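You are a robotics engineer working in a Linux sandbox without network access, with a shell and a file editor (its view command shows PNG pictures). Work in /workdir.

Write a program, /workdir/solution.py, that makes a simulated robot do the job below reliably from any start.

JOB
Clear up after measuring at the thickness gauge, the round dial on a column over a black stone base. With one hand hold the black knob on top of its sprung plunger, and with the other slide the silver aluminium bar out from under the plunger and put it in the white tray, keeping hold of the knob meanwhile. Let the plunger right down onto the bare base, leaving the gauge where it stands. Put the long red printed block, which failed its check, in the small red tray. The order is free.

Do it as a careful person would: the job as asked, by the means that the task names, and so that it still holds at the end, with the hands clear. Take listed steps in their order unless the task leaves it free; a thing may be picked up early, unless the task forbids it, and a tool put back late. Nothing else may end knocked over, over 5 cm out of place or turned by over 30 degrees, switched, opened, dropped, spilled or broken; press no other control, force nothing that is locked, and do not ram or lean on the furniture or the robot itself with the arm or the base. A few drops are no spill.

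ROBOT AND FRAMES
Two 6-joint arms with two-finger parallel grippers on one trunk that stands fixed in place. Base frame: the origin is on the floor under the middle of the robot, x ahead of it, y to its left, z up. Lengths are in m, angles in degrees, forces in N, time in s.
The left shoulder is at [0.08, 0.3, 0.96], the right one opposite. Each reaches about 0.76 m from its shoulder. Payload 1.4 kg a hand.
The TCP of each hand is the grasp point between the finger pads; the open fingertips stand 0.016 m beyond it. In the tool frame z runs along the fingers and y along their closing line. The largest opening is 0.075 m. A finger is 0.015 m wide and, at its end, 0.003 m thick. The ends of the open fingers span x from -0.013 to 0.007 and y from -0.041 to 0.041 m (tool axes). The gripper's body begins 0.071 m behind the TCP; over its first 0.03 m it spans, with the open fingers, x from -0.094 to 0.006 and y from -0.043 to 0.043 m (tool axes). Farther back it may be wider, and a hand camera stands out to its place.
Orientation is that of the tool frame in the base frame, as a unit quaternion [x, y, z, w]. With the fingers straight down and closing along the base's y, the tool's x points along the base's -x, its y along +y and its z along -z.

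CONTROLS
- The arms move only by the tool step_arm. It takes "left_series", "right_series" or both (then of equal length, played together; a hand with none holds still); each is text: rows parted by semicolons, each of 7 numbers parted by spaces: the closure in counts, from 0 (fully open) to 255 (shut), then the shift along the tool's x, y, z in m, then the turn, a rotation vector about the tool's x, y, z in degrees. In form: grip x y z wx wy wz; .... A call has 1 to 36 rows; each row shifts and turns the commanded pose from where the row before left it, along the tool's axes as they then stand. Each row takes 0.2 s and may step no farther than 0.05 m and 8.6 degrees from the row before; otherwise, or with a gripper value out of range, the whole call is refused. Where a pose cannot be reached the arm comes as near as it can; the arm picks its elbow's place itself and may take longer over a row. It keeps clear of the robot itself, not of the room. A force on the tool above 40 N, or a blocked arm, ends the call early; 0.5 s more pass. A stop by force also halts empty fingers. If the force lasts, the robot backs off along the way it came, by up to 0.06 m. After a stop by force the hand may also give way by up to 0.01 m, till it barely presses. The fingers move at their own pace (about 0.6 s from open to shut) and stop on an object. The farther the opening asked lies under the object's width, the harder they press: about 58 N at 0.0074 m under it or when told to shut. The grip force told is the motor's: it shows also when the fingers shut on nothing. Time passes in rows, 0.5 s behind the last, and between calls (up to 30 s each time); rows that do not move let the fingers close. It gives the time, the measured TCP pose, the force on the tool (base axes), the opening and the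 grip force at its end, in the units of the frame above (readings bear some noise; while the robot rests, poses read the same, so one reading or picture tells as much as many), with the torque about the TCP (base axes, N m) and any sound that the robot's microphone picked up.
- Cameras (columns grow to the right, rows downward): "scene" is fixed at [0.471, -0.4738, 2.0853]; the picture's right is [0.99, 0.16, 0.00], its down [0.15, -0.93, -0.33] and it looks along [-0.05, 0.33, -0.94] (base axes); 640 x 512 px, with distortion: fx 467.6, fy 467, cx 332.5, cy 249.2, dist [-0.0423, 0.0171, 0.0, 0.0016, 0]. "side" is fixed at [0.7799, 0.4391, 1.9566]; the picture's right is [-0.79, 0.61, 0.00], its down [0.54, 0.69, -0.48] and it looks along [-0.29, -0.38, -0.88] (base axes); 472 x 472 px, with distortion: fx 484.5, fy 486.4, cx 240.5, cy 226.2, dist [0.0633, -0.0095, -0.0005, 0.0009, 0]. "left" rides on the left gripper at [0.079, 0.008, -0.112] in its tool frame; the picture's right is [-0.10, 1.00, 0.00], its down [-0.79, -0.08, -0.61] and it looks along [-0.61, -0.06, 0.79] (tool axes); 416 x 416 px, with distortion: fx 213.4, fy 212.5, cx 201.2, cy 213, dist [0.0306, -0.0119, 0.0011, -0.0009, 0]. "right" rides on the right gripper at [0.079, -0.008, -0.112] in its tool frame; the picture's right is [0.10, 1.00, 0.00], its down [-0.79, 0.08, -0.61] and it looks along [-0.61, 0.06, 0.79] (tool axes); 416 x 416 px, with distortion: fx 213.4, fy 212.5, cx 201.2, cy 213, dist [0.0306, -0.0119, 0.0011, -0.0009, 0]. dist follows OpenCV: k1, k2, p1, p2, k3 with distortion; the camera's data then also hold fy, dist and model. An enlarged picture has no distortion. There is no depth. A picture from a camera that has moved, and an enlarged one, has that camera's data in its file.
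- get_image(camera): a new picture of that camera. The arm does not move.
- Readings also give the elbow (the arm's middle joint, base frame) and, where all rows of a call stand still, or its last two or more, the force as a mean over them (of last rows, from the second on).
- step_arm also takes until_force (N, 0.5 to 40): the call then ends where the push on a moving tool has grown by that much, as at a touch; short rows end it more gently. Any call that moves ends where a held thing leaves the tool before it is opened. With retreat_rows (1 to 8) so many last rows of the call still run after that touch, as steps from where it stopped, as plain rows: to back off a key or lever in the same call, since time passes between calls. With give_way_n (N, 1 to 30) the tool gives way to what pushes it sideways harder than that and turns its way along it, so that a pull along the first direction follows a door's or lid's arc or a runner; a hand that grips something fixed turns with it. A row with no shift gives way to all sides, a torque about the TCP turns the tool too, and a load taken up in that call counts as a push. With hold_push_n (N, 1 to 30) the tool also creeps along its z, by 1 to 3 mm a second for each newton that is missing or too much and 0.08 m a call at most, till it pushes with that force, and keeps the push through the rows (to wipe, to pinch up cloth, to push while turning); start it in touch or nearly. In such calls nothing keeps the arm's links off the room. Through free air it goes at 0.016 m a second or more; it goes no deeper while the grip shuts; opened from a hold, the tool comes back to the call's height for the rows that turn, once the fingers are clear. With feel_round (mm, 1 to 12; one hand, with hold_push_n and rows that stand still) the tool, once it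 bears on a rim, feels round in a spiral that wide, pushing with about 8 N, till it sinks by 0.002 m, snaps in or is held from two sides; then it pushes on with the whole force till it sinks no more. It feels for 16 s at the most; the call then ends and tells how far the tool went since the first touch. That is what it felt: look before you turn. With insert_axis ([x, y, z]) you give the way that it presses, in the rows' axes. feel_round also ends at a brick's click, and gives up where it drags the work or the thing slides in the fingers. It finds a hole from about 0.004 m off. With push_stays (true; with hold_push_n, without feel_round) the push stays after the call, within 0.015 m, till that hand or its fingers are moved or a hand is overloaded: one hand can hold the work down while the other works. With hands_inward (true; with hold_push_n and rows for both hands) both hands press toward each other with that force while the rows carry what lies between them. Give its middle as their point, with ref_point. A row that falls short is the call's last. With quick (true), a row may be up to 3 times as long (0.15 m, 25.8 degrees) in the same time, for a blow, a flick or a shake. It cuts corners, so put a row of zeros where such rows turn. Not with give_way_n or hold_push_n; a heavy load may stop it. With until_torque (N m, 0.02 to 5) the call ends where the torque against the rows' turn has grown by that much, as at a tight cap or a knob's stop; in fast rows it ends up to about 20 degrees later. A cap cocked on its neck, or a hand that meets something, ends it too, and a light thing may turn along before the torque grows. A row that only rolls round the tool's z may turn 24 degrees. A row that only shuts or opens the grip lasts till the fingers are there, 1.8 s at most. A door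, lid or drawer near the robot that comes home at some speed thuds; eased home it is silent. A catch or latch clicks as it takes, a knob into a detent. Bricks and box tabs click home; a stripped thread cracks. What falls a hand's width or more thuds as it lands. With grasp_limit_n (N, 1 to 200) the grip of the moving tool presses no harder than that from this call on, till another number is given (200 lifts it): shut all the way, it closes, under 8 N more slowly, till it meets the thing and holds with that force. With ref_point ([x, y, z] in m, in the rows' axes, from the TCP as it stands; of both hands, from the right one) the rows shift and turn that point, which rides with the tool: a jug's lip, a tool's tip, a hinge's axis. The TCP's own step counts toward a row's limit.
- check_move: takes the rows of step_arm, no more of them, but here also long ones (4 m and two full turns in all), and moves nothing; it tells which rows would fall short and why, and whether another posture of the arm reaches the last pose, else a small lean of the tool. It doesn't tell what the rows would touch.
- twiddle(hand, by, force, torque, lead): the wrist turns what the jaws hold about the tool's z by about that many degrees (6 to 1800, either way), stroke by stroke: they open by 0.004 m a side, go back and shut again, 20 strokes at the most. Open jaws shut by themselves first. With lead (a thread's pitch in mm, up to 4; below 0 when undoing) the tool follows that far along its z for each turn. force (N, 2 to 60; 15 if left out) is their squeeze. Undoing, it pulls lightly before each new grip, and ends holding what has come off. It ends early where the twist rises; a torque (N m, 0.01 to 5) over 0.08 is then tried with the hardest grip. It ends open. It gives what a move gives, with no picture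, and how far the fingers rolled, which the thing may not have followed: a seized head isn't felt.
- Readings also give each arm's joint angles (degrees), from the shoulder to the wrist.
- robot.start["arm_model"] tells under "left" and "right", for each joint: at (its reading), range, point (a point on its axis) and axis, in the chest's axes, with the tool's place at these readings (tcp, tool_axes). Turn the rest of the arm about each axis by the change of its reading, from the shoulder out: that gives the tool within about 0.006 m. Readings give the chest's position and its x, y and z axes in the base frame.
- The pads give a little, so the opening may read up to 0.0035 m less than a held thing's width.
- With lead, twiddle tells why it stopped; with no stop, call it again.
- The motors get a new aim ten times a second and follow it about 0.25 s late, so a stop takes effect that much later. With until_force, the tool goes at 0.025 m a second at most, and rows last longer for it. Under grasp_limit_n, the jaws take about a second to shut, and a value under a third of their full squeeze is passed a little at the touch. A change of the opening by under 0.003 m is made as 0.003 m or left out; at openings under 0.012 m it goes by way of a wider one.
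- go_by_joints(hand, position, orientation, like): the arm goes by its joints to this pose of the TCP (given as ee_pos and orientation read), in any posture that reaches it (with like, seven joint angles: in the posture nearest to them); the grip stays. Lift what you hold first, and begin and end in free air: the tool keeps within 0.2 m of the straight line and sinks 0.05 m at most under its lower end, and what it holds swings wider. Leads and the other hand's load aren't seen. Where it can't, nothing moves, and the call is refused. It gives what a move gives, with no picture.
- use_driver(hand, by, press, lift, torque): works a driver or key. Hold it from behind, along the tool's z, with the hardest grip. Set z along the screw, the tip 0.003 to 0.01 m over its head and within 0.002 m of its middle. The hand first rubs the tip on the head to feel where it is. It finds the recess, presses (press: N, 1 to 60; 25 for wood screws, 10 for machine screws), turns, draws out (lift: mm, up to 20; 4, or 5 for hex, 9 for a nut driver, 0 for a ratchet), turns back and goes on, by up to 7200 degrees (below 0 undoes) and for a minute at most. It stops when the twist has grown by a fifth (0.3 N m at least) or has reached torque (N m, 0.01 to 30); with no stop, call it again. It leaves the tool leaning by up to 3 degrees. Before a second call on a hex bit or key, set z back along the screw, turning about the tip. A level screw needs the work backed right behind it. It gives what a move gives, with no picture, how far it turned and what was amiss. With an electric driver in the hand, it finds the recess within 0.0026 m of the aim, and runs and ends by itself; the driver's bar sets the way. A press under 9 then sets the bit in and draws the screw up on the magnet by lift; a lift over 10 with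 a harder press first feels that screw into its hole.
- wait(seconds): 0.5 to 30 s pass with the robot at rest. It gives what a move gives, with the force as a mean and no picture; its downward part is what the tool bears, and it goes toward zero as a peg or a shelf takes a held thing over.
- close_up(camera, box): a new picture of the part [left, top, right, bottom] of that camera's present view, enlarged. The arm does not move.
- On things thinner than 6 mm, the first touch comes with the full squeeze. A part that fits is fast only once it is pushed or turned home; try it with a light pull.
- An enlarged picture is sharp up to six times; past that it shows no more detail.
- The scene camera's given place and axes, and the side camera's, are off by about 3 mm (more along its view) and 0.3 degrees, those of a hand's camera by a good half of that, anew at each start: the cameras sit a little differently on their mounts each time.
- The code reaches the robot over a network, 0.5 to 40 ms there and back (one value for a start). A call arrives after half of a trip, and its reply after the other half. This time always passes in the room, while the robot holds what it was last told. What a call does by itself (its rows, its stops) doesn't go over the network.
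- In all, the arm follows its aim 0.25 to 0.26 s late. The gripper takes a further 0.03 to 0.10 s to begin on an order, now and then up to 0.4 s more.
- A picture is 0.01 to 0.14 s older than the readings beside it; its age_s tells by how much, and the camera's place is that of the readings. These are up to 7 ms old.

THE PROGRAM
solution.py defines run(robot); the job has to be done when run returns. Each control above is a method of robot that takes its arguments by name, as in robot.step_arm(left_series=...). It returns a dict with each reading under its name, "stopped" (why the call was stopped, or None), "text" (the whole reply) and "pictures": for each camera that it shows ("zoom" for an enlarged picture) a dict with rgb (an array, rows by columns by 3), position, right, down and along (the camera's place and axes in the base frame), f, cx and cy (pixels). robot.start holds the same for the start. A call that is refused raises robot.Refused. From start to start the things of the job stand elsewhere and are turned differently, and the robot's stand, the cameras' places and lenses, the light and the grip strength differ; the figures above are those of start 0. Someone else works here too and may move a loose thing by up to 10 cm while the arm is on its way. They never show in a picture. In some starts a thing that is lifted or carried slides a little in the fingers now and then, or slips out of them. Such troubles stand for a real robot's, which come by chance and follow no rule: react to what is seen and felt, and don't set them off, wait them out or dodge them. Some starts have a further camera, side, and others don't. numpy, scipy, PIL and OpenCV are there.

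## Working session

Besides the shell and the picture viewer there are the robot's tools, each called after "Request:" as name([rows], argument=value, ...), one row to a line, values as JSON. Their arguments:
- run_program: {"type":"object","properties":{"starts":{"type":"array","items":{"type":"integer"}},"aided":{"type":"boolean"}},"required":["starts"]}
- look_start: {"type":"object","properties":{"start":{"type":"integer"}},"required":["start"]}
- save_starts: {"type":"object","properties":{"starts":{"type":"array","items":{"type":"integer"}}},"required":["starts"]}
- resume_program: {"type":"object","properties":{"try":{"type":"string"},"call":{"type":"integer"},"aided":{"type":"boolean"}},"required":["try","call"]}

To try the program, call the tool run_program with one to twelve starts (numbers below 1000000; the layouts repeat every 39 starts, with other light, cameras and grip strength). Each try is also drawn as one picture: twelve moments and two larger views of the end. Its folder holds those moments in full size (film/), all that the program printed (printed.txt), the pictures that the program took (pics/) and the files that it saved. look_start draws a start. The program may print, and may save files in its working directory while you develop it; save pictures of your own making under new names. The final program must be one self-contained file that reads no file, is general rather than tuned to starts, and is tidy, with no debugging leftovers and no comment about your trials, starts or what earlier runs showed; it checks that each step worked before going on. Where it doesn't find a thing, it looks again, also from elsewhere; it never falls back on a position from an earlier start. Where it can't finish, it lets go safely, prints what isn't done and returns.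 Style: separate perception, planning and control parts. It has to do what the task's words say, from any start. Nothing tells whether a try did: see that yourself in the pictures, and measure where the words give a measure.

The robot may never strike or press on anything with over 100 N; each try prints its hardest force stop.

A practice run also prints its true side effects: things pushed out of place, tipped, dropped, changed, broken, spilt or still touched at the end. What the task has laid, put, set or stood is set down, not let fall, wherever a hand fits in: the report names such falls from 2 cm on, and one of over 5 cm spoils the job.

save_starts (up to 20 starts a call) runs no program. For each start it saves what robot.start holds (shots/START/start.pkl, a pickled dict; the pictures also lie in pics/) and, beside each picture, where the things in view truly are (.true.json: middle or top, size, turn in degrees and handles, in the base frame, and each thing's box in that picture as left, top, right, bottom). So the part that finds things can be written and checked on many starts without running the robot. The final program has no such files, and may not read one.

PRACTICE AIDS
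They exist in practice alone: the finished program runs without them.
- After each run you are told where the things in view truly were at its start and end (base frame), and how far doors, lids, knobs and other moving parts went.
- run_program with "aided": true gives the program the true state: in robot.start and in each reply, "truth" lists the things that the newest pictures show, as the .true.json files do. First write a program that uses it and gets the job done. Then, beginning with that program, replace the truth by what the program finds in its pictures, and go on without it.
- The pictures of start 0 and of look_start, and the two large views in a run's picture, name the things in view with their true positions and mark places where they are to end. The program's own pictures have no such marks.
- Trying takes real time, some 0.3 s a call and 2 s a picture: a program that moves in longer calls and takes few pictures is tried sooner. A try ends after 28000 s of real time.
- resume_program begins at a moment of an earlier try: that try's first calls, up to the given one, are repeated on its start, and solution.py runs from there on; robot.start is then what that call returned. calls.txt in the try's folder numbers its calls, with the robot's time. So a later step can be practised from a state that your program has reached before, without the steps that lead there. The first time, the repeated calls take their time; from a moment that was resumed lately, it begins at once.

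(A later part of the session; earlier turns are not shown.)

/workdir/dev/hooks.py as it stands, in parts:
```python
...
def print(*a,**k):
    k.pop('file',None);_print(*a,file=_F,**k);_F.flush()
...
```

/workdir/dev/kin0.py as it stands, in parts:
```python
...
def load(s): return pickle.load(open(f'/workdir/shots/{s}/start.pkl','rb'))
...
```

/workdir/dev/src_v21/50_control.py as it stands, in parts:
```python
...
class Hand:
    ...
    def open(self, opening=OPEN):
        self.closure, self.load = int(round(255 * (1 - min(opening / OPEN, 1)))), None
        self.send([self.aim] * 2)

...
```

```bash
cd /workdir/runs/054_start829; awk '$1>=30 && $1<=130' log.txt | grep -v "settle\|examine" | cut -c1-190 | head -70
```

```text
  30.3    grip r (40,) 39.2 36.5
  30.3 depart r 
  32.2 lay r red tray
  32.2 carry_over r red tray
  35.9    load 0.41/129 0.86/116 [ -6.5  -0.  -14.1] 22.7
  35.9   look#17 r red tray 1 [0.68] [272] corr [ 5.8  9.9 -3.4] [ 0.9 -0.8  0.8] own [-0.8 -3.4 -0.6]
  35.9 clear_rim r red tray
  35.9 depart r 
  44.0 SETBACK the red tray is not where it was
  44.0 recover l 
  44.0 recover r 
  44.0 locate r red tray
  44.0 stand_down l 
  44.0 park l 
  46.4 stand_down r 
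  46.4 stop_over r 
  55.3    creep r 6 len 31 off [0.5 0.1 0.8 0.3 3.4 3.4] F [0.7, -0.6, 3.3]
  55.3 let_go r 
  56.4    open r ['60.0'] 60.2 0.0
  58.4 park r 
  60.7 locate r red tray
  60.7 move_tray r red tray
  64.0    open r [] 75.1 0.2
  64.0 view r red tray
  67.1   look#21 r red tray 1 [0.64] [558] corr [-3.1 -2.7 -2. ] [-0.2  0.6 -0.6] own [0.1 0.3 0.4]
  67.1 reach_down r red tray
  69.7    open r ['28.0'] 28.1 0.0
  71.1   look#22 r red tray 1 [0.6] [580] corr [-0.6 -0.8  1.2] [ 0.1 -0.8 -0. ] own [ 0.5  0.1 -0.1]
  71.1 align r red tray
  72.4    creep r 1 len 8 off [2.4] F [3.9, -6.5, 2.0]
  74.2   look#23 r red tray 1 [0.59] [603] corr [ 0.1  0.4 -0.1] [ 0.1 -0.  -0. ] own [-0. -0.  0.]
  74.2 descend r 
  75.4    creep r 1 len 7 off [0.9] F [1.1, -2.6, 1.9]
  77.3    creep r 2 len 5 off [2.2 0.5] F [0.3, -1.4, 1.3]
  79.1    creep r 2 len 7 off [1.8 0.4] F [1.5, -0.3, 0.6]
  79.1 take r red tray
  82.2    grip r (20,) 2.4 24.4
  90.5    creep r 9 len 53 off [0.7 1.5 0.2 0.9 1.  1.2 1.  1.4 1.5] F [3.2, -5.4, 0.6]
  92.5    open r ['20.0'] 20.5 0.0
  92.5 rise_from r red tray
  94.3    creep r 2 len 12 off [3.4 2. ] F [3.5, -4.4, -0.5]
  94.3 depart r 
  95.6   look#24 r red tray 1 [0.59] [579] corr [-0.6  0.4  0.4] [ 0.3  0.1 -0. ] own [ 0.1  0.2 -0.1]
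  95.6 park r 
 100.9 put r block,red tray
 100.9 trace r block
 100.9 locate r block
 100.9 pick r block,red tray
 100.9 locate r red tray
 100.9    plan choose_grasp w40 o66 hp[ 0. 50.] x-19
 104.8    open r [] 75.1 0.1
 104.8 view r block
 107.0   look#29 r block 1 [0.92] [374] corr [  0.9 -12.2   2.9] [-1.4  0.7 -0.7] own [-0.6  1.5 -0.4]
 107.0    plan choose_grasp w40 o66 hp[ 0. 50.] x-19
 107.0 reach_down r block
 109.8    open r ['66.0'] 66.4 0.1
 111.1   look#32 r block 1 [0.91] [291] corr [-0.8 -0.8  0.3] [ 0.1  0.2 -0.2] own [0.1 0.2 0. ]
 111.1 align r block
 114.1   look#33 r block 1 [0.9] [309] corr [-0.1  0.1 -0.3] [ 0.1 -0.  -0. ] own [0. 0. 0.]
 114.1 descend r 
 115.2    creep r 1 len 6 off [0.5] F [-1.5, -1.4, 1.6]
 116.2    creep r 1 len 8 off [1.] F [-0.5, -0.8, 2.1]
 117.1    creep r 1 len 6 off [0.5] F [0.2, 0.3, 1.5]
 118.0    creep r 1 len 6 off [0.8] F [-0.3, -1.0, 2.2]
 118.0 take r block
 119.9    grip r (40,) 39.2 36.6
 119.9 depart r 
 121.8 lay r red tray
 121.8 carry_over r red tray
 124.9    load 0.89/121 [-0.2  0.3  1.1] 0.3
```

```bash
cd /workdir/runs/054_start829; awk '$1>=235 && $1<=345' log.txt | grep -v "settle" | cut -c1-230
```

```text
 236.1   mount left 0.84 [-0.8 -1.1 -0.4]
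 236.1   look#49 l gauge,plunger,bar 3 [0.63 0.69 0.86] [264  84 221] corr [ -0.2  12.  -12.9] [ 1.5  1.7 -0.1] own [-0.2 -0.1 -0.9  0.4  0.3 -0.7 -0.2]
 239.6   look#50 l gauge,plunger 2 [0.66 0.73] [267 118] corr [-3.1  3.6 -1.7] [-0.1 -1.1  0.2] own [ 0.4  0.3 -0.3 -0.5]
 244.3   look#51 l gauge,plunger 2 [0.85 0.7 ] [170 155] corr [ 0.5 -0.5  1.6] [-0.2 -0.1 -0.4] own [ 0.1 -0.2  0.1  0.3]
 244.3 align l gauge,plunger
 246.4   look#52 l gauge,plunger 2 [0.87 0.75] [144 154] corr [ 0.2 -0.2  0. ] [ 0.   0.  -0.1] own [-0.  -0.1  0.   0.1]
 251.5    grip l (20,) 20.8 16.4
 251.5 trace r bar
 251.5 reach_for_bar r 
 251.5    plan end_grasp w20 o40 hp[ 0. 34.] x-48 c2.8
 255.0    open r [] 74.8 0.2
 255.0 view r gauge,bar,plunger
 258.8   look#54 r gauge,bar,plunger 3 [0.69 0.72 0.46] [314 116  70] corr [-2.3  6.  -1. ] [-0.7  0.   1. ] own [-0.   0.1 -0.3 -0.1  1.1 -2.  -0.2]
 258.8    plan end_grasp w20 o49 hp[-17.  26.] x-48 c4.6
 264.9    open r ['49.0'] 48.9 0.2
 267.2 close_in r 
 267.2   look#55 r gauge,bar,plunger 3 [0.53 0.63 0.46] [368  95  80] corr [1.5 4.  1.4] [ 0.5  0.1 -0.6] own [ 0.1  0.2 -0.5  0.  -0.1 -0.3  0.7]
 267.2    plan end_grasp w20 o49 hp[-17.  26.] x-48 c4.7
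 267.2 align r gauge,bar,plunger
 277.4    creep r 6 len 35 off [2.3 1.5 1.  2.  1.1 1.6] F [-3.1, 1.0, 0.8]
 277.4   look#56 r gauge,bar,plunger 3 [0.41 0.63 0.69] [224  77  49] corr [-0.7  0.1  0.5] [-0.1 -0.1 -0.2] own [-0.2 -0.1 -0.2 -0.1  0.2  0.   0.2]
 277.4 move_plunger l 
 283.1    creep l 5 len 11 off [0.5 0.5 1.5 2.1 1.9] F [-2.4, 4.6, -2.8]
 283.1 SETBACK the plunger does not come up
 283.1 recover l 
 283.1 recover r 
 285.2 trace r bar
 285.2 reach_for_bar r 
 285.2    plan end_grasp w20 o49 hp[-17.  26.] x-48 c4.6
 291.0    open r [] 74.8 0.0
 291.0 view r gauge,bar,plunger
 292.6   look#57 r gauge,bar,plunger 3 [0.67 0.56 0.5 ] [464 147 117] corr [ 0.5  1.3 -1.3] [ 0.1 -0.2  0.2] own [ 0.2 -0.8  0.1 -0.2 -0.2 -0.3  0. ]
 292.6    plan end_grasp w20 o49 hp[-17.  24.] x-48 c5.0
 299.2    open r ['49.0'] 48.9 0.1
 300.9 close_in r 
 300.9   look#58 r gauge,bar,plunger 3 [0.55 0.82 0.4 ] [408 142  84] corr [-0.1 -0.4  1.2] [ 0.2  0.  -0.3] own [-0.   0.4 -0.2 -0.4  0.   0.1  0.3]
 300.9    plan end_grasp w20 o49 hp[-17.  24.] x-48 c5.0
 300.9 align r gauge,bar,plunger
 311.3    creep r 6 len 37 off [4.  1.4 1.1 3.  0.4 0.5] F [-3.3, -0.6, 1.2]
 311.3   look#59 r gauge,bar,plunger 0 [0.4  0.63 0.64] [226  70  54] corr [0. 0. 0.] [0. 0. 0.] own [-0.2  0.4 -0.1  0.   0.2 -0.1  0.2]
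 314.2   look#60 r gauge,bar,plunger 3 [0.41 0.64 0.65] [223  76  50] corr [-0.1 -0.3  0.1] [-0.2 -0.  -0. ] own [-0.1  0.3 -0.  -0.1  0.2 -0.1  0.1]
 317.3   look#61 r gauge,bar,plunger 3 [0.41 0.68 0.61] [225  71  53] corr [0.5 1.3 0.1] [-0.1  0.   0.2] own [ 0.   0.1  0.   0.1 -0.1 -0.2 -0. ]
 319.5   look#62 r gauge,bar,plunger 3 [0.4  0.69 0.62] [226  74  53] corr [ 0.   0.5 -0.2] [-0.   0.   0.1] own [-0.   0.  -0.   0.1 -0.  -0.2 -0.1]
 321.7   look#63 r gauge,bar,plunger 3 [0.4  0.73 0.58] [229  73  61] corr [-0.   0.1 -0.2] [-0.1  0.  -0. ] own [ 0.1 -0.1 -0.   0.5 -0.  -0.1  0.1]
 321.7 move_plunger l 
 326.0    creep l 4 len 9 off [1.  0.8 0.2 0.4] F [4.8, -6.0, -1.4]
 326.0 slide_bar_out r 
 326.0 take_end r 
 328.8    creep r 3 len 20 off [1.5 2.1 1.3] F [-0.7, -0.2, -0.8]
 328.8 take r bar
 331.2    grip r (40,) 19.4 33.1
 331.2    load 0.00/0 0.00/0 [0. 0. 0.] 0.0
 331.2   look#64 r gauge,plunger 2 [0.42 0.53] [252  32] corr [ 0.1 -1.2  0. ] [-0.   0.1 -0.2] own [ 0.  -0.2  0.9  0.1]
 340.9    creep r 10 len 57 off [1.2 0.5 0.3 0.6 1.5 0.6 1.3 0.8 0.6 1.8] F [4.1, -1.8, -1.1]
 340.9 let_go r 
 342.5    open r ['40.0'] 40.5 0.0
 342.5 close_in r 
 342.5   look#65 r gauge,bar,plunger 3 [0.45 0.67 0.52] [324  85  50] corr [-0.4  1.   0.3] [0.5 0.1 0.2] own [ 0.2  0.5 -0.1 -0.4 -0.   0.1 -0.4]
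 342.5    plan end_grasp w20 o40 hp[ 0. 38.] x-12 c0.5
 342.5 align r gauge,bar,plunger
```

```bash
cd /workdir/runs/054_start829; awk '$1>=345' log.txt | grep -v "settle" | cut -c1-210 | grep -v "   open\| recover\|descend\|align" | head -120
```

```text
 347.9    creep r 5 len 23 off [1.5 0.7 1.5 1.  0.8] F [-2.9, 1.0, -0.3]
 347.9   look#66 r gauge,bar,plunger 3 [0.45 0.67 0.68] [314  83  44] corr [ 1.  -1.6 -1.1] [-0.5 -0.3 -0.2] own [ 0.4 -0.3  0.  -0.7 -0.   0.   0.1]
 350.1   look#67 r gauge,bar,plunger 3 [0.49 0.59 0.64] [329  92  46] corr [ 0.5  0.1 -0.2] [-0.2 -0.1 -0.1] own [ 0.1 -0.3 -0.1 -0.2 -0.1 -0.1  0.2]
 350.1 take_end r 
 350.1 take r bar
 352.2    grip r (40,) 19.2 35.8
 352.2    load 0.72/36 0.73/38 [ 0.1 -0.1 -0.1] 0.2
 352.2   look#68 r gauge,plunger 1 [0.52 0.  ] [369   0] corr [ 0.3  0.  -0.1] [-0.1 -0.1 -0. ] own [ 0.  -0.2 -0.1  0.1]
 358.5    creep r 6 len 38 off [0.4 0.7 0.4 0.1 0.3 0.5] F [2.8, -1.7, -1.2]
 358.5 depart r 
 360.2 put r bar,white tray
 360.2 locate r white tray
 360.2   examine#69 side white tray 0.83 [ 0.455 -0.495  0.88 ] -48 [0.83]
 360.2 lay r white tray
 360.2 carry_over r white tray
 363.9    load 0.60/59 0.59/56 [0.2 0.2 0.1] 0.3
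 363.9   look#70 r white tray 1 [0.64] [432] corr [-2.4  5.1 -0.5] [0.2 0.6 0.8] own [ 0.6 -1.1 -1. ]
 363.9 clear_rim r white tray
 366.8    creep r 2 len 11 off [0.9 2.1] F [-2.0, 1.8, 0.1]
 367.7    load 0.62/59 0.59/56 [ 0.5 -0.2 -0.1] 0.3
 367.7   look#71 r white tray 1 [0.66] [420] corr [-0.2  1.  -0. ] [ 0. -0.  0.] own [ 0.1 -0.2  0. ]
 370.4    creep r 2 len 9 off [1.6 1.9] F [0.3, 1.0, 0.3]
 371.4    creep r 1 len 6 off [0.7] F [0.7, -0.3, 1.3]
 372.3    creep r 1 len 8 off [1.] F [1.2, -0.1, 1.0]
 373.2    creep r 1 len 7 off [0.7] F [-0.9, 1.4, 1.0]
 374.2    creep r 1 len 7 off [1.7] F [0.0, -0.3, 2.2]
 375.1    creep r 1 len 7 off [0.7] F [0.0, -0.7, 2.0]
 376.0    creep r 1 len 4 off [0.4] F [-0.8, 0.5, 1.9]
 376.0 let_go r 
 377.1 rise_from r white tray
 379.0    creep r 2 len 12 off [0.2 0.8] F [-3.6, 2.4, -2.2]
 379.0 depart r 
 380.7   look#72 r white tray 1 [0.66] [431] corr [ 0.5 -0.3  0.1] [-0.1 -0.3 -0. ] own [0.2 0.  0.2]
 380.7   round#73 0.021 True 0.89/364 [ 0.456 -0.499  0.874] tilt 1
 380.7 park r 
 384.2 lower_plunger l 
 384.2 move_plunger l 
 393.3    creep l 9 len 34 off [0.4 0.6 0.3 0.4 0.9 1.1 1.  1.2 1.2] F [2.7, -2.7, 2.2]
 393.3 leave_knob l 
 394.7 depart l 
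 398.6   look#74 l gauge,plunger 2 [0.7 0.8] [243  92] corr [  4.6 -10.2  -3. ] [-0.1 -0.  -0.2] own [ 0.2 -2.   3.4 -0.7]
 398.6 stand_down l 
 398.6 stand_down r 
 398.6 stand_down l 
 398.6 park l 
 404.9 stand_down r 
 404.9 park r 
 405.9 locate r white tray
 405.9   examine#75 side white tray 0.86 [ 0.455 -0.495  0.88 ] -48 [0.86]
 405.9 move_tray r white tray
 409.0 view r white tray
 411.0   look#76 r white tray 1 [0.74] [469] corr [ 0.8 -1.2  1.1] [-0.3 -0.5 -0.1] own [ 0.   0.1 -0.1]
 411.0 reach_down r white tray
 415.3   look#77 r white tray 1 [0.69] [389] corr [ 0.8  1.7 -0.1] [ 0.3 -0.2  0.2] own [-0.  -0.2  0. ]
 416.5    creep r 1 len 7 off [0.9] F [1.7, 0.6, 1.5]
 416.5   look#78 r white tray 1 [0.67] [390] corr [-0.1  0.2  0.1] [ 0.  -0.   0.1] own [ 0. -0. -0.]
 417.7    creep r 1 len 7 off [0.5] F [-0.7, 1.3, 1.7]
 418.7    creep r 1 len 7 off [1.5] F [-2.9, 2.9, -0.2]
 419.6    creep r 1 len 6 off [0.8] F [-1.5, 0.7, 3.3]
 419.6 take r white tray
 421.5    grip r (40,) 2.2 33.8
 421.5 lift_tray_to r 
 425.6 SETBACK a move ended early (stopped in row 7 (right hand): the held thing left the tool; the commanded pose is now the measured one)
 426.7 stand_down l 
 426.7 park l 
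 427.7 stand_down r 
 427.7 park r 
 429.8 locate r white tray
 429.8   examine#79 side white tray 0.86 [ 0.429 -0.486  0.88 ] -50 [0.86]
 429.8 move_tray r white tray
 432.9 view r white tray
 434.9   look#80 r white tray 1 [0.74] [442] corr [-1.5 -0.7  0.8] [-0.4  0.   0.1] own [ 0.5 -0.  -0.7]
 434.9 reach_down r white tray
 439.1   look#81 r white tray 1 [0.64] [390] corr [ 0.1  1.8 -0.8] [ 0.3 -0.2  0.3] own [ 0.1 -0.2 -0.1]
 440.4    creep r 1 len 7 off [0.7] F [-1.2, 0.7, 3.1]
 440.4   look#82 r white tray 1 [0.63] [396] corr [-0.2  0.1  0.7] [ 0.1 -0.  -0.1] own [0.1 0.  0.1]
 441.6    creep r 1 len 6 off [0.9] F [-0.2, 0.6, 2.6]
 442.5    creep r 1 len 6 off [1.3] F [1.6, 1.4, 3.7]
 443.4    creep r 1 len 5 off [0.8] F [-0.1, -0.1, 1.8]
 444.4    creep r 1 len 6 off [1.1] F [-0.3, -0.6, 2.8]
 444.4 take r white tray
 446.3    grip r (40,) 2.4 34.9
 446.3 lift_tray_to r 
 450.8 SETBACK a move ended early (stopped in row 8 (right hand): the held thing left the tool; the commanded pose is now the measured one)
 451.9 stand_down l 
 451.9 park l 
 452.8 stand_down r 
 452.8 park r 
 455.0 locate r white tray
 455.0   examine#83 side white tray 0.88 [ 0.378 -0.468  0.88 ] -49 [0.88]
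 455.0 move_tray r white tray
 457.8 view r white tray
 459.8   look#84 r white tray 1 [0.69] [456] corr [-1.2 -1.8 -0.1] [-0.4  0.2  0. ] own [ 0.3  0.4 -0.7]
 459.8 reach_down r white tray
 464.1   look#85 r white tray 1 [0.65] [403] corr [-0.   1.2  0.1] [ 0.2 -0.1  0.2] own [ 0.1 -0.2 -0. ]
 466.3    creep r 2 len 9 off [1.6 0.2] F [1.3, 2.0, 2.9]
 466.3   look#86 r white tray 1 [0.63] [390] corr [-0.3  0.2  0.1] [ 0.1 -0.1  0. ] own [ 0.1 -0.   0. ]
 467.5    creep r 1 len 7 off [0.4] F [0.6, 2.0, 1.7]
 468.4    creep r 1 len 6 off [0.4] F [0.3, 0.2, 2.8]
 469.4    creep r 1 len 7 off [0.2] F [-1.0, -1.6, 2.6]
 469.4 take r white tray
 471.6    grip r (40,) 2.2 34.1
 471.6 lift_tray_to r 
 488.1    creep r 6 len 18 off [3.5 4.7 5.  5.4 5.1 5.1] F [1.9, 1.1, 2.4]
 489.2 rise_from r white tray
 491.0    creep r 2 len 12 off [2.3 6.4] F [-2.5, -1.1, -0.9]
 491.0 depart r 
 492.8 depart r 
 494.3   look#87 r white tray 1 [0.64] [359] corr [ 6.6  1.6 -6.4] [ 0.5 -0.3  0.6] own [-1.1 -0.1 -0.9]
 494.3 park r 
 507.0 park l 
 507.9 park r 
real 1805 s, cpu 122
```

```bash
cd /workdir/dev; cat src/40_paths.py; ls ../runs/054_start829/film
```

```text
# ======================================================================================
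# Planning: free space and paths
# ======================================================================================

REST = np.array([0, -15, 110, 55, 90, 0.0])
LINK_MARGIN = 0.012                # by which the links, which no camera watches, may be nearer to a thing than thought
# In the frame of the bench's front edge: the bench, and the room behind the strip that is worked
# on, which is left to small parts and to machines.
WORK_STRIP = 0.29
FURNITURE = Thing("furniture", None, (3, 3, 0), [Box((0, 1), (-1.2, 1.2), (-BENCH, 0))])
BACK_OF_BENCH = Thing("back of the bench", None, (3, 3, 0), [
    Box((WORK_STRIP, 1), (-1.2, 1.2), (0, 0.045)), Box((0.4, 1), (-1.2, 1.2), (0, 0.5))])


class Space:
    """What an arm has to keep clear of: the bench, things, and the other arm. The pose of the
    bench's front edge may still be unknown."""

    def __init__(self, things, bench, other=None):
        self.things, self.bench = things, bench
        self.fixed = [] if bench is None else [FURNITURE.at(bench), BACK_OF_BENCH.at(bench)]
        self.other = None if other is None else other[other[:, 3] > 0]

    def including(self, thing):
        return Space(self.things + [thing], self.bench, self.other)

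    def gaps(self, spheres, margin=0.0):
        """How far each sphere is from anything; from the things on the bench, less a margin."""
        centres, radii = spheres[:, :3], spheres[:, 3]
        gaps = np.min([thing.distance(centres) for thing in self.fixed] or [centres[:, 2] - BENCH], axis=0)
        for thing in self.things:
            near = np.linalg.norm(centres - thing.middle, axis=1) < np.linalg.norm(thing.size) / 2 + 0.1
            if near.any():
                gaps[near] = np.minimum(gaps[near], thing.distance(centres[near]) - margin)
        if self.other is not None:
            spans = np.linalg.norm(centres[:, None] - self.other[:, :3], axis=2) - self.other[:, 3]
            gaps = np.minimum(gaps, spans.min(1))
        return gaps - radii

    def link_gap(self, links):
        return self.gaps(links[3:], LINK_MARGIN).min()

    def clearance(self, arm, q, hand):
        """The least distance of the arm from anything, its own upper links included."""
        own, links = np.split(arm.spheres(q, hand), [len(hand)])
        spans = np.linalg.norm(own[:, None, :3] - links[:11, :3], axis=2) - links[:11, 3] - own[:, 3:]
        return min(self.gaps(own).min(), self.link_gap(links), spans.min() + 0.03)


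def at_rest(swing):
    """The arm drawn back, with its first joint at this angle."""
    return REST + (swing, 0, 0, 0, 0, 0)


def passable(arm, ends, hand, space, margin):
    """A test for the postures on a way: they keep the margin, or less where they are near an
    end that itself lies closer to things."""
    gaps = [(arm.tool(q), space.clearance(arm, q, hand)) for q in ends]

    def allowed(q):
        if joint_room(q) < min(1.5, *map(joint_room, ends)):
            return False
        T = arm.tool(q)
        least = min(margin, *(0.7 * gap - 0.001 + 0.12 * apart(T, end)[0] for end, gap in gaps))
        return space.clearance(arm, q, hand) >= least

    return allowed


def find_path(arm, start, goal, hand, space, margin):
    """Corner points of a free path in joint space, or None."""
    allowed = passable(arm, (start, goal), hand, space, margin)

    def free(a, b):
        count = int(np.abs((b - a) * (1, 1, 1, 0.6, 0.5, 0.3)).max() / 1.5) + 2
        shares = np.linspace(0, 1, count + 1)[1:-1]
        return all(allowed(a + (b - a) * share) for share in shares[np.argsort(np.abs(shares - 0.5))])

    def length(*corners):
        return sum(np.linalg.norm((b - a) * (1, 1, 1, 0.5, 0.4, 0.25)) for a, b in zip(corners, corners[1:]))

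    if free(start, goal):
        return [start, goal]
    random = np.random.default_rng(0)
    vias = [REST]
    for _ in range(400):
        share = np.clip(random.uniform(-0.3, 1.3), 0, 1)
        scatter = random.standard_normal(6) * (15, 20, 20, 20, 15, 15) * random.random()
        vias.append(np.clip(start + (goal - start) * share + scatter, JOINT_LOW + 4, JOINT_HIGH - 4))
    first, last = [], []
    for via in sorted(filter(allowed, vias), key=lambda via: length(start, via, goal))[:120]:
        onward, back = free(via, goal), free(start, via)
        if onward and back:
            return [start, via, goal]
        first += [via] * back
        last += [via] * onward
    for a, b in sorted(itertools.product(first, last), key=lambda pair: length(start, *pair, goal))[:80]:
        if free(a, b):
            return [start, a, b, goal]
    return None


def any_path(arm, start, goal, hand, space):
    """A free path, if need be a narrow one or one on which the arm is first drawn back; or None."""
    for stops in ((start, goal), (start, at_rest(start[0]), at_rest(goal[0]), goal)):
        legs = [find_path(arm, a, b, hand, space, 0.03) or find_path(arm, a, b, hand, space, 0.012)
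                for a, b in zip(stops, stops[1:])]
        if all(legs):
            return [start] + [q for leg in legs for q in leg[1:]]
    return None


def low_path(arm, start, goal, hand, space, margin=0.012):
    """A path on which the TCP goes straight, arching no higher than it has to, or None."""
    allowed = passable(arm, (start, goal), hand, space, margin)
    a, b = arm.tool(start)[:3, 3], arm.tool(goal)[:3, 3]
    shares = np.linspace(0, 1, int(np.abs(goal - start).max() / 2) + 8)[1:-1]
    for arch in (0, 0.01, 0.02, 0.035, 0.06):
        path = [arm.joints(pose(arm.tool(start + (goal - start) * share)[:3, :3],
                                a + (b - a) * share + arch * np.sin(np.pi * share) ** 0.6 * Z)) for share in shares]
        if all(map(allowed, path)):
            return [start, *path, goal]
    return None


def level_path(arm, start, goal, hand, space):
    """A path on which the tool keeps its slant: aside, in toward the shoulder, round, and likewise
    out again; or None."""
    allowed = passable(arm, (start, goal), hand, space, 0.025)

    def leg(q, other, reach):
        for swing in np.sign(q[0] - other[0]) * np.arange(0, 21, 4):
            aside = q + (swing, -2, 0, 2, 0, 0)
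            T = arm.tool(aside)
            out = (T[:3, 3] - arm.root) * (1, 1, 0)
            inward = straight_path(arm, aside, shifted(T, min(reach / np.linalg.norm(out) - 1, 0) * out + 0.03 * Z), 24)
            path = inward and [*np.linspace(q, aside, 12, endpoint=False), *inward]
            if path and all(map(allowed, path)):
                return path
        return None

    for reach in np.arange(0.42, 0.2, -0.02):
        first, last = leg(start, goal, reach), leg(goal, start, reach)
        if first and last and all(map(allowed, np.linspace(first[-1], last[-1], 40))):
            return first + last[::-1]
    return None


def straight_path(arm, start, goal, steps=8):
    """A path on which the tool goes straight to a pose, or None."""
    first = arm.tool(start)
    path = [arm.joints(between(first, goal, share)) for share in np.linspace(0, 1, steps + 1)[1:]]
    return [start, *path] if min(map(joint_room, path)) > min(0, joint_room(start) - 1) else None


def way_out(arm, start, hand, space):
    """A short path that leads from among the things, upward if nothing is in the way."""
    T = arm.tool(start)
    back = np.cross(Z, T[:3, 1])

    def room(path):
        return sum(min(space.clearance(arm, q, hand), 0.015) for q in path)

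    shifts = (0.035 * Z, 0.035 * Z + 0.012 * back, -0.05 * T[:3, 2], 0.05 * back + 0.005 * Z)
    paths = [straight_path(arm, start, shifted(T, shift)) for shift in shifts]
    swings = ((0, -4, 0, 0, 0, 0), (-5, -1, 0, 0, 0, 0), (5, -1, 0, 0, 0, 0), (0, -11, 17, -6, 0, 0))
    paths += [list(np.linspace(start, start + swing, 9)) for swing in swings]
    return max(filter(None, paths), key=room)


def eased(arm, path, pace):
    """Postures along a path, at most pace (m) apart at the tool, starting and ending softly."""
    fine = np.vstack([np.linspace(a, b, int(np.abs(b - a).max() / 3) + 1, endpoint=False)
                      for a, b in zip(path, path[1:])] + [path[-1]])
    poses = [arm.tool(q) for q in fine]
    spans = np.array(list(itertools.starmap(apart, zip(poses, poses[1:])))) / (pace, 170 * pace)
    spans = np.maximum(spans.max(1), np.abs(np.diff(fine, axis=0)).max(1) / (250 * pace))
    effort = np.concatenate([[0], np.cumsum(spans + 1e-6)])
    for count in itertools.count(1):
        speed = np.minimum(np.minimum(np.arange(count) + 1, count - np.arange(count)) / 3, 1)
        if speed.sum() >= effort[-1]:
            marks = np.cumsum(speed) / speed.sum() * effort[-1]
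            return np.array([np.interp(marks, effort, angles) for angles in fine.T]).T


00_0s.png
01_23s.png
02_50s.png
03_72s.png
04_96s.png
05_120s.png
06_173s.png
07_215s.png
08_273s.png
09_341s.png
10_427s.png
11_509s.png
```

View /workdir/runs/054_start829/film.png

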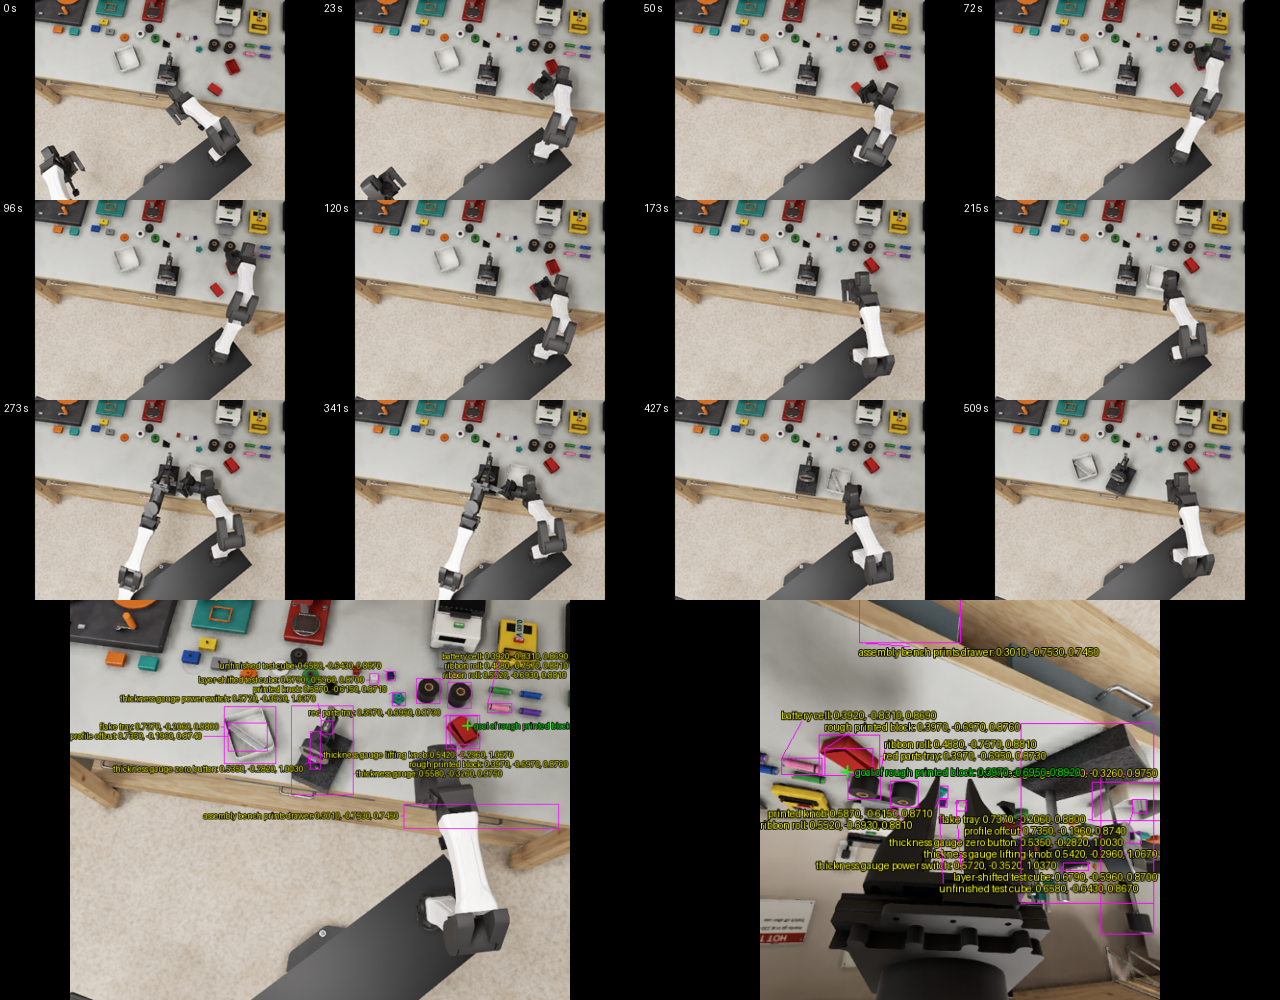

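```bash
cd /workdir/dev; export PYTHONPATH=.:$PYTHONPATH OMP_NUM_THREADS=1; cat dbg.py | head -60; python - <<'E'
import pickle,numpy as np
np.set_printoptions(precision=3,suppress=True,linewidth=200)
L=pickle.load(open('/workdir/runs/054_start829/log.pkl','rb'))
for k,f in enumerate(L['fits']):
    if f['t']>150 and (k>=74 or f['end'][0][0]=='white tray'):
        tr={t['name']:(t.get('middle') or t.get('middle_m'),t.get('turn') or t.get('turned')) for t in (f['truth'] or []) if t['name'] in('flake tray','thickness gauge')}
        if k==87: print([t for t in f['truth'] if t['name']=='flake tray'])
        print(k,f['t'],f['cam'],f['end'][0][0],f['end'][0][1][:3,3],tr)
E
```

```text
import sys,json,glob,pickle,time,os
import numpy as np,cv2
np.set_printoptions(precision=4,suppress=True,linewidth=170)
def source(upto='99'):
    return ''.join(open(f).read() for f in sorted(glob.glob('/workdir/dev/src/*.py')) if os.path.basename(f)[:2]<=upto)
exec(compile(source(),'solution_src','exec'),globals())
def loadpic(f):
    f=f.rsplit('.',1)[0] if f.endswith(('.png','.json')) else f
    d=json.load(open(f+'.json'));d['rgb']=cv2.imread(f+'.png')[:,:,::-1].copy();return Picture(d)
def draw(pic,things,blockers=(),scale=2,im=None,col=(0,255,0)):
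    if im is None:
        im=pic.rgb[:,:,::-1].copy();im[pic.covered>0]=(im[pic.covered>0]*0.7+np.array([70,30,0])).astype(np.uint8)
        im=cv2.resize(im,None,fx=scale,fy=scale,interpolation=cv2.INTER_CUBIC)
    if things:
        uv=Fit(pic,things,[],blockers).linearised(np.zeros(0),4)[0]
        for u,v in (uv+0.5)*scale-0.5: cv2.circle(im,(int(round(u*16)),int(round(v*16))),int(8*scale),col,-1,cv2.LINE_AA,4)
    return im
def grid(ims,cols,out,size=None):
    if size: ims=[cv2.resize(i,None,fx=size/max(i.shape[:2]),fy=size/max(i.shape[:2]),interpolation=cv2.INTER_AREA) for i in ims]
    h=max(i.shape[0] for i in ims);w=max(i.shape[1] for i in ims)
    ims=[np.pad(i,((0,h-i.shape[0]),(0,w-i.shape[1]),(0,0))) for i in ims]
    while len(ims)%cols: ims.append(np.zeros_like(ims[0]))
    cv2.imwrite(out,np.vstack([np.hstack(ims[i:i+cols]) for i in range(0,len(ims),cols)]))
def shot_truth(s):
    T={}
    for f in glob.glob(f'/workdir/shots/{s%39}/pics/*.true.json'):
        for t in json.load(open(f))['things']: T[t['name']]=t
    return T
def true_things(T):
    b=T['profile offcut'];k=T['thickness gauge lifting knob'];yaw=b['yaw']+90
    g=np.array(k['centre'])-turn(Z,yaw)@[PLUNGER_X,0,0] if 'thickness gauge' not in T else T['thickness gauge']['centre']
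    G=standing(g[0],g[1],yaw)
    o={'gauge':GAUGE.at(G),'plunger':PLUNGER.at(G@pose(place=(PLUNGER_X,0,STONE+k['now']))),'bar':BAR.at(standing(*b['centre'][:2],b['yaw'],b['foot_top_z'][0]))}
    for n,th,dy in(('flake tray',WHITE_TRAY,90),('rough printed block',BLOCK,90),('red parts tray',RED_TRAY,0)):
        o[th.name]=th.at(standing(*T[n]['centre'][:2],T[n]['yaw']+dy))
    return o
KINDS={k.name:k for k in(GAUGE,PLUNGER,BAR,BLOCK,WHITE_TRAY,RED_TRAY,FINGERS)}
def runlog(n):
    d=sorted(glob.glob('/workdir/runs/'+n+'*'))[-1];return pickle.load(open(d+'/log.pkl','rb'))
def fitpic(e):
    p=Picture(dict(rgb=cv2.imdecode(e['rgb'],1),position=e['eye'],right=e['axes'][0],down=e['axes'][1],along=e['axes'][2],f=e['f'],cx=e['centre'][0]+.5,cy=e['centre'][1]+.5));p.covered=cv2.imdecode(e['cov'],0);return p
th_=lambda l:[KINDS[n].at(T) for n,T in l]
def gam(im,g=0.6): return (255*(im/255.)**g).astype(np.uint8)
TN={'gauge':'thickness gauge','plunger':'thickness gauge lifting knob','bar':'profile offcut','white tray':'flake tray','block':'rough printed block','red tray':'red parts tray'}
def tru(e,name):
    for t in e['truth'] or []:
        if t['name']==TN[name]: return t
def refit(e,sub={}):
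    g=lambda l:[sub.get(n,KINDS.get(n)).at(T) for n,T in l]
    return Fit(fitpic(e),g(e['start']),[Freedoms(*f) for f in e['fr']],g(e['bl'])).solved()
42 181.6 right white tray [ 0.743 -0.198  0.857] {'flake tray': (None, None), 'thickness gauge': (None, None)}
43 181.6 right white tray [ 0.743 -0.198  0.857] {'flake tray': (None, None), 'thickness gauge': (None, None)}
44 186.3 right white tray [ 0.743 -0.189  0.86 ] {'flake tray': (None, None), 'thickness gauge': (None, None)}
45 193.5 right white tray [ 0.748 -0.213  0.862] {'flake tray': (None, None), 'thickness gauge': (None, None)}
46 197.6 right white tray [ 0.75  -0.214  0.861] {'flake tray': (None, None), 'thickness gauge': (None, None)}
47 225.2 right white tray [ 0.451 -0.51   0.857] {'flake tray': (None, None), 'thickness gauge': (None, None)}
69 360.2 side white tray [ 0.454 -0.495  0.859] {'flake tray': (None, None), 'thickness gauge': (None, None)}
70 363.9 right white tray [ 0.459 -0.504  0.861] {'flake tray': (None, None), 'thickness gauge': (None, None)}
71 367.7 right white tray [ 0.457 -0.499  0.86 ] {'flake tray': (None, None), 'thickness gauge': (None, None)}
72 380.7 right white tray [ 0.456 -0.498  0.86 ] {'flake tray': (None, None), 'thickness gauge': (None, None)}
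74 398.6 left gauge [ 0.533 -0.345  0.863] {'flake tray': (None, None), 'thickness gauge': (None, None)}
75 405.9 side white tray [ 0.454 -0.495  0.858] {'flake tray': (None, None), 'thickness gauge': (None, None)}
76 411.0 right white tray [ 0.456 -0.496  0.858] {'flake tray': (None, None), 'thickness gauge': (None, None)}
77 415.3 right white tray [ 0.456 -0.5    0.86 ] {'flake tray': (None, None), 'thickness gauge': (None, None)}
78 416.5 right white tray [ 0.457 -0.498  0.86 ] {'flake tray': (None, None), 'thickness gauge': (None, None)}
79 429.8 side white tray [ 0.428 -0.486  0.858] {'flake tray': (None, None), 'thickness gauge': (None, None)}
80 434.9 right white tray [ 0.432 -0.484  0.859] {'flake tray': (None, None), 'thickness gauge': (None, None)}
81 439.1 right white tray [ 0.431 -0.489  0.861] {'flake tray': (None, None), 'thickness gauge': (None, None)}
82 440.4 right white tray [ 0.431 -0.486  0.859] {'flake tray': (None, None), 'thickness gauge': (None, None)}
83 455.0 side white tray [ 0.377 -0.469  0.858] {'flake tray': (None, None), 'thickness gauge': (None, None)}
84 459.8 right white tray [ 0.381 -0.465  0.86 ] {'flake tray': (None, None), 'thickness gauge': (None, None)}
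85 464.1 right white tray [ 0.379 -0.469  0.86 ] {'flake tray': (None, None), 'thickness gauge': (None, None)}
86 466.3 right white tray [ 0.38  -0.468  0.86 ] {'flake tray': (None, None), 'thickness gauge': (None, None)}
[{'name': 'flake tray', 'centre': [0.737, -0.206, 0.88], 'size': [0.11, 0.13, 0.04], 'yaw': -106.0, 'tilt': 0, 'foot_top_z': [0.86, 0.9]}]
87 494.3 right white tray [ 0.745 -0.218  0.866] {'flake tray': (None, None), 'thickness gauge': (None, None)}
```

```bash
cd /workdir/dev; export PYTHONPATH=.:$PYTHONPATH OMP_NUM_THREADS=1; python - <<'E'
import pickle,numpy as np
np.set_printoptions(precision=3,suppress=True,linewidth=200)
L=pickle.load(open('/workdir/runs/054_start829/log.pkl','rb'))
for k,f in enumerate(L['fits']):
    if k>=74 or f['end'][0][0] in('white tray','gauge') and k<50:
        tr={t['name'][:7]:(t['centre'][:2],t['yaw']) for t in (f['truth'] or []) if t['name'] in('flake tray','thickness gauge')}
        print(k,f['t'],f['cam'],f['end'][0][0],f['end'][0][1][:3,3],np.round(f['support'],2),tr)
E
cd ../runs/054_start829;  awk '$1>=143 && $1<=228' log.txt | grep -v "settle" | cut -c1-180 | grep -v "   open\| recover\|descend\|align"
```

```text
0 6.1 scene gauge [ 0.533 -0.343  0.857] [0.75 0.61 0.89] {'flake t': ([0.774, -0.243], -105.0), 'thickne': ([0.537, -0.354], -135.0)}
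4 6.1 scene white tray [ 0.77  -0.232  0.854] [0.83] {'flake t': ([0.774, -0.243], -105.0), 'thickne': ([0.537, -0.354], -135.0)}
38 145.5 scene white tray [ 0.77  -0.232  0.854] [0.83] {'flake t': ([0.774, -0.243], -105.0), 'thickne': ([0.537, -0.354], -135.0)}
39 145.5 side white tray [ 0.773 -0.244  0.858] [0.87] {'flake t': ([0.774, -0.243], -105.0), 'thickne': ([0.537, -0.354], -135.0)}
40 145.5 scene gauge [ 0.534 -0.343  0.856] [0.77 0.61 0.88] {'flake t': ([0.774, -0.243], -105.0), 'thickne': ([0.537, -0.354], -135.0)}
41 145.5 side gauge [ 0.535 -0.354  0.854] [0.7  0.68 0.67] {'flake t': ([0.774, -0.243], -105.0), 'thickne': ([0.537, -0.354], -135.0)}
42 181.6 right white tray [ 0.743 -0.198  0.857] [0.71] {'flake t': ([0.738, -0.201], -104.0), 'thickne': ([0.537, -0.354], -135.0)}
43 181.6 right white tray [ 0.743 -0.198  0.857] [0.71] {'flake t': ([0.738, -0.201], -104.0), 'thickne': ([0.537, -0.354], -135.0)}
44 186.3 right white tray [ 0.743 -0.189  0.86 ] [0.46] {'flake t': ([0.724, -0.184], -104.0), 'thickne': ([0.537, -0.354], -135.0)}
45 193.5 right white tray [ 0.748 -0.213  0.862] [0.5] {'flake t': ([0.724, -0.184], -104.0), 'thickne': ([0.537, -0.354], -135.0)}
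46 197.6 right white tray [ 0.75  -0.214  0.861] [0.5] {'flake t': ([0.724, -0.184], -104.0), 'thickne': ([0.537, -0.354], -135.0)}
47 225.2 right white tray [ 0.451 -0.51   0.857] [0.75] {'flake t': ([0.454, -0.493], -138.0), 'thickne': ([0.537, -0.354], -135.0)}
49 236.1 left gauge [ 0.539 -0.361  0.878] [0.63 0.69 0.86] {'flake t': ([0.454, -0.493], -138.0), 'thickne': ([0.537, -0.354], -135.0)}
74 398.6 left gauge [ 0.533 -0.345  0.863] [0.7 0.8] {'flake t': ([0.454, -0.493], -138.0), 'thickne': ([0.536, -0.353], -135.0)}
75 405.9 side white tray [ 0.454 -0.495  0.858] [0.86] {'flake t': ([0.454, -0.493], -138.0), 'thickne': ([0.536, -0.353], -135.0)}
76 411.0 right white tray [ 0.456 -0.496  0.858] [0.74] {'flake t': ([0.454, -0.493], -138.0), 'thickne': ([0.536, -0.353], -135.0)}
77 415.3 right white tray [ 0.456 -0.5    0.86 ] [0.69] {'flake t': ([0.454, -0.493], -138.0), 'thickne': ([0.536, -0.353], -135.0)}
78 416.5 right white tray [ 0.457 -0.498  0.86 ] [0.67] {'flake t': ([0.454, -0.493], -138.0), 'thickne': ([0.536, -0.353], -135.0)}
79 429.8 side white tray [ 0.428 -0.486  0.858] [0.86] {'flake t': ([0.429, -0.484], -140.0), 'thickne': ([0.536, -0.353], -135.0)}
80 434.9 right white tray [ 0.432 -0.484  0.859] [0.74] {'flake t': ([0.429, -0.484], -140.0), 'thickne': ([0.536, -0.353], -135.0)}
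81 439.1 right white tray [ 0.431 -0.489  0.861] [0.64] {'flake t': ([0.429, -0.484], -140.0), 'thickne': ([0.536, -0.353], -135.0)}
82 440.4 right white tray [ 0.431 -0.486  0.859] [0.63] {'flake t': ([0.429, -0.484], -140.0), 'thickne': ([0.536, -0.353], -135.0)}
83 455.0 side white tray [ 0.377 -0.469  0.858] [0.88] {'flake t': ([0.378, -0.467], -139.0), 'thickne': ([0.536, -0.353], -135.0)}
84 459.8 right white tray [ 0.381 -0.465  0.86 ] [0.69] {'flake t': ([0.378, -0.467], -139.0), 'thickne': ([0.536, -0.353], -135.0)}
85 464.1 right white tray [ 0.379 -0.469  0.86 ] [0.65] {'flake t': ([0.378, -0.467], -139.0), 'thickne': ([0.536, -0.353], -135.0)}
86 466.3 right white tray [ 0.38  -0.468  0.86 ] [0.63] {'flake t': ([0.378, -0.467], -139.0), 'thickne': ([0.536, -0.353], -135.0)}
87 494.3 right white tray [ 0.745 -0.218  0.866] [0.64] {'flake t': ([0.737, -0.206], -106.0), 'thickne': ([0.558, -0.326], -152.0)}
 145.5 locate r white tray
 145.5   examine#38 scene white tray 0.83 [ 0.767 -0.231  0.88 ] -14 [0.83]
 145.5   examine#39 side white tray 0.87 [ 0.774 -0.244  0.88 ] -14 [0.87]
 145.5 locate l gauge
 145.5   examine#40 scene gauge 0.79 [ 0.532 -0.342  0.975] -45 [0.77 0.61 0.88]
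 145.5   examine#41 side gauge 0.69 [ 0.538 -0.354  0.975] -45 [0.7  0.68 0.67]
 145.5 spheres_at_knob l 
 145.5 choose_grip l 
 145.5    plan end_grasp w20 o40 hp[ 0. 28.] x-48 c1.2
 145.5    plan end_grasp w20 o40 hp[ 0. 38.] x-16 c0.5
 145.5    plan end_grasp w20 o49 hp[-17.  26.] x-48 c4.9
 145.5    plan end_grasp w20 o40 hp[ 0. 38.] x-12 c0.4
 145.5    plan end_grasp w20 o58 hp[-29.  22.] x-48 c7.3
 145.5    plan end_grasp w20 o40 hp[ 0. 38.] x-12 c0.3
 145.5    plan end_grasp w20 o40 hp[ 0. 28.] x-48 c1.2
 145.5    plan end_grasp w20 o40 hp[ 0. 38.] x-16 c0.5
 145.5 move_tray r white tray
 172.6 view r white tray
 181.6   look#43 r white tray 1 [0.71] [371] corr [  9.6 -15.2   4.4] [-1.3  1.3 -0.8] own [-1.7  1.5  0.1]
 181.6 reach_down r white tray
 186.3   look#44 r white tray 1 [0.46] [359] corr [  5.3 -23.2   1.5] [-1.3 -0.8 -0.8] own [ 0.   1.1 -1. ]
 191.5    creep r 5 len 29 off [3.5 2.7 1.3 0.7 2.4] F [-5.1, -1.4, -1.7]
 193.5   look#45 r white tray 1 [0.5] [415] corr [ 2.4 -1.1 -1.8] [0.1 0.2 0.2] own [-0.6  0.2 -0.2]
 197.6   look#46 r white tray 1 [0.5] [416] corr [-0.3 -0.3 -0.9] [ 0.1 -0.1 -0.1] own [0.3 0.2 0.1]
 198.8    creep r 1 len 7 off [0.6] F [6.0, 1.1, 0.3]
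 199.7    creep r 1 len 5 off [0.9] F [8.8, 1.5, -0.3]
 200.6    creep r 1 len 5 off [0.5] F [1.3, -0.9, -1.5]
 200.6 take r white tray
 202.8    grip r (40,) 2.4 33.9
 202.8 lift_tray_to r 
 220.7    creep r 6 len 20 off [2.1 0.4 5.  4.8 4.6 4.5] F [-0.1, 0.3, 2.1]
 221.8 rise_from r white tray
 223.6    creep r 2 len 12 off [8.4 5.5] F [0.9, 1.2, -2.5]
 223.6 depart r 
 225.2   look#47 r white tray 1 [0.75] [402] corr [ 6.9 -8.   1.1] [ 1.2 -1.1 -0.6] own [-0.7  1.5 -0.2]
 225.2 park r 
```

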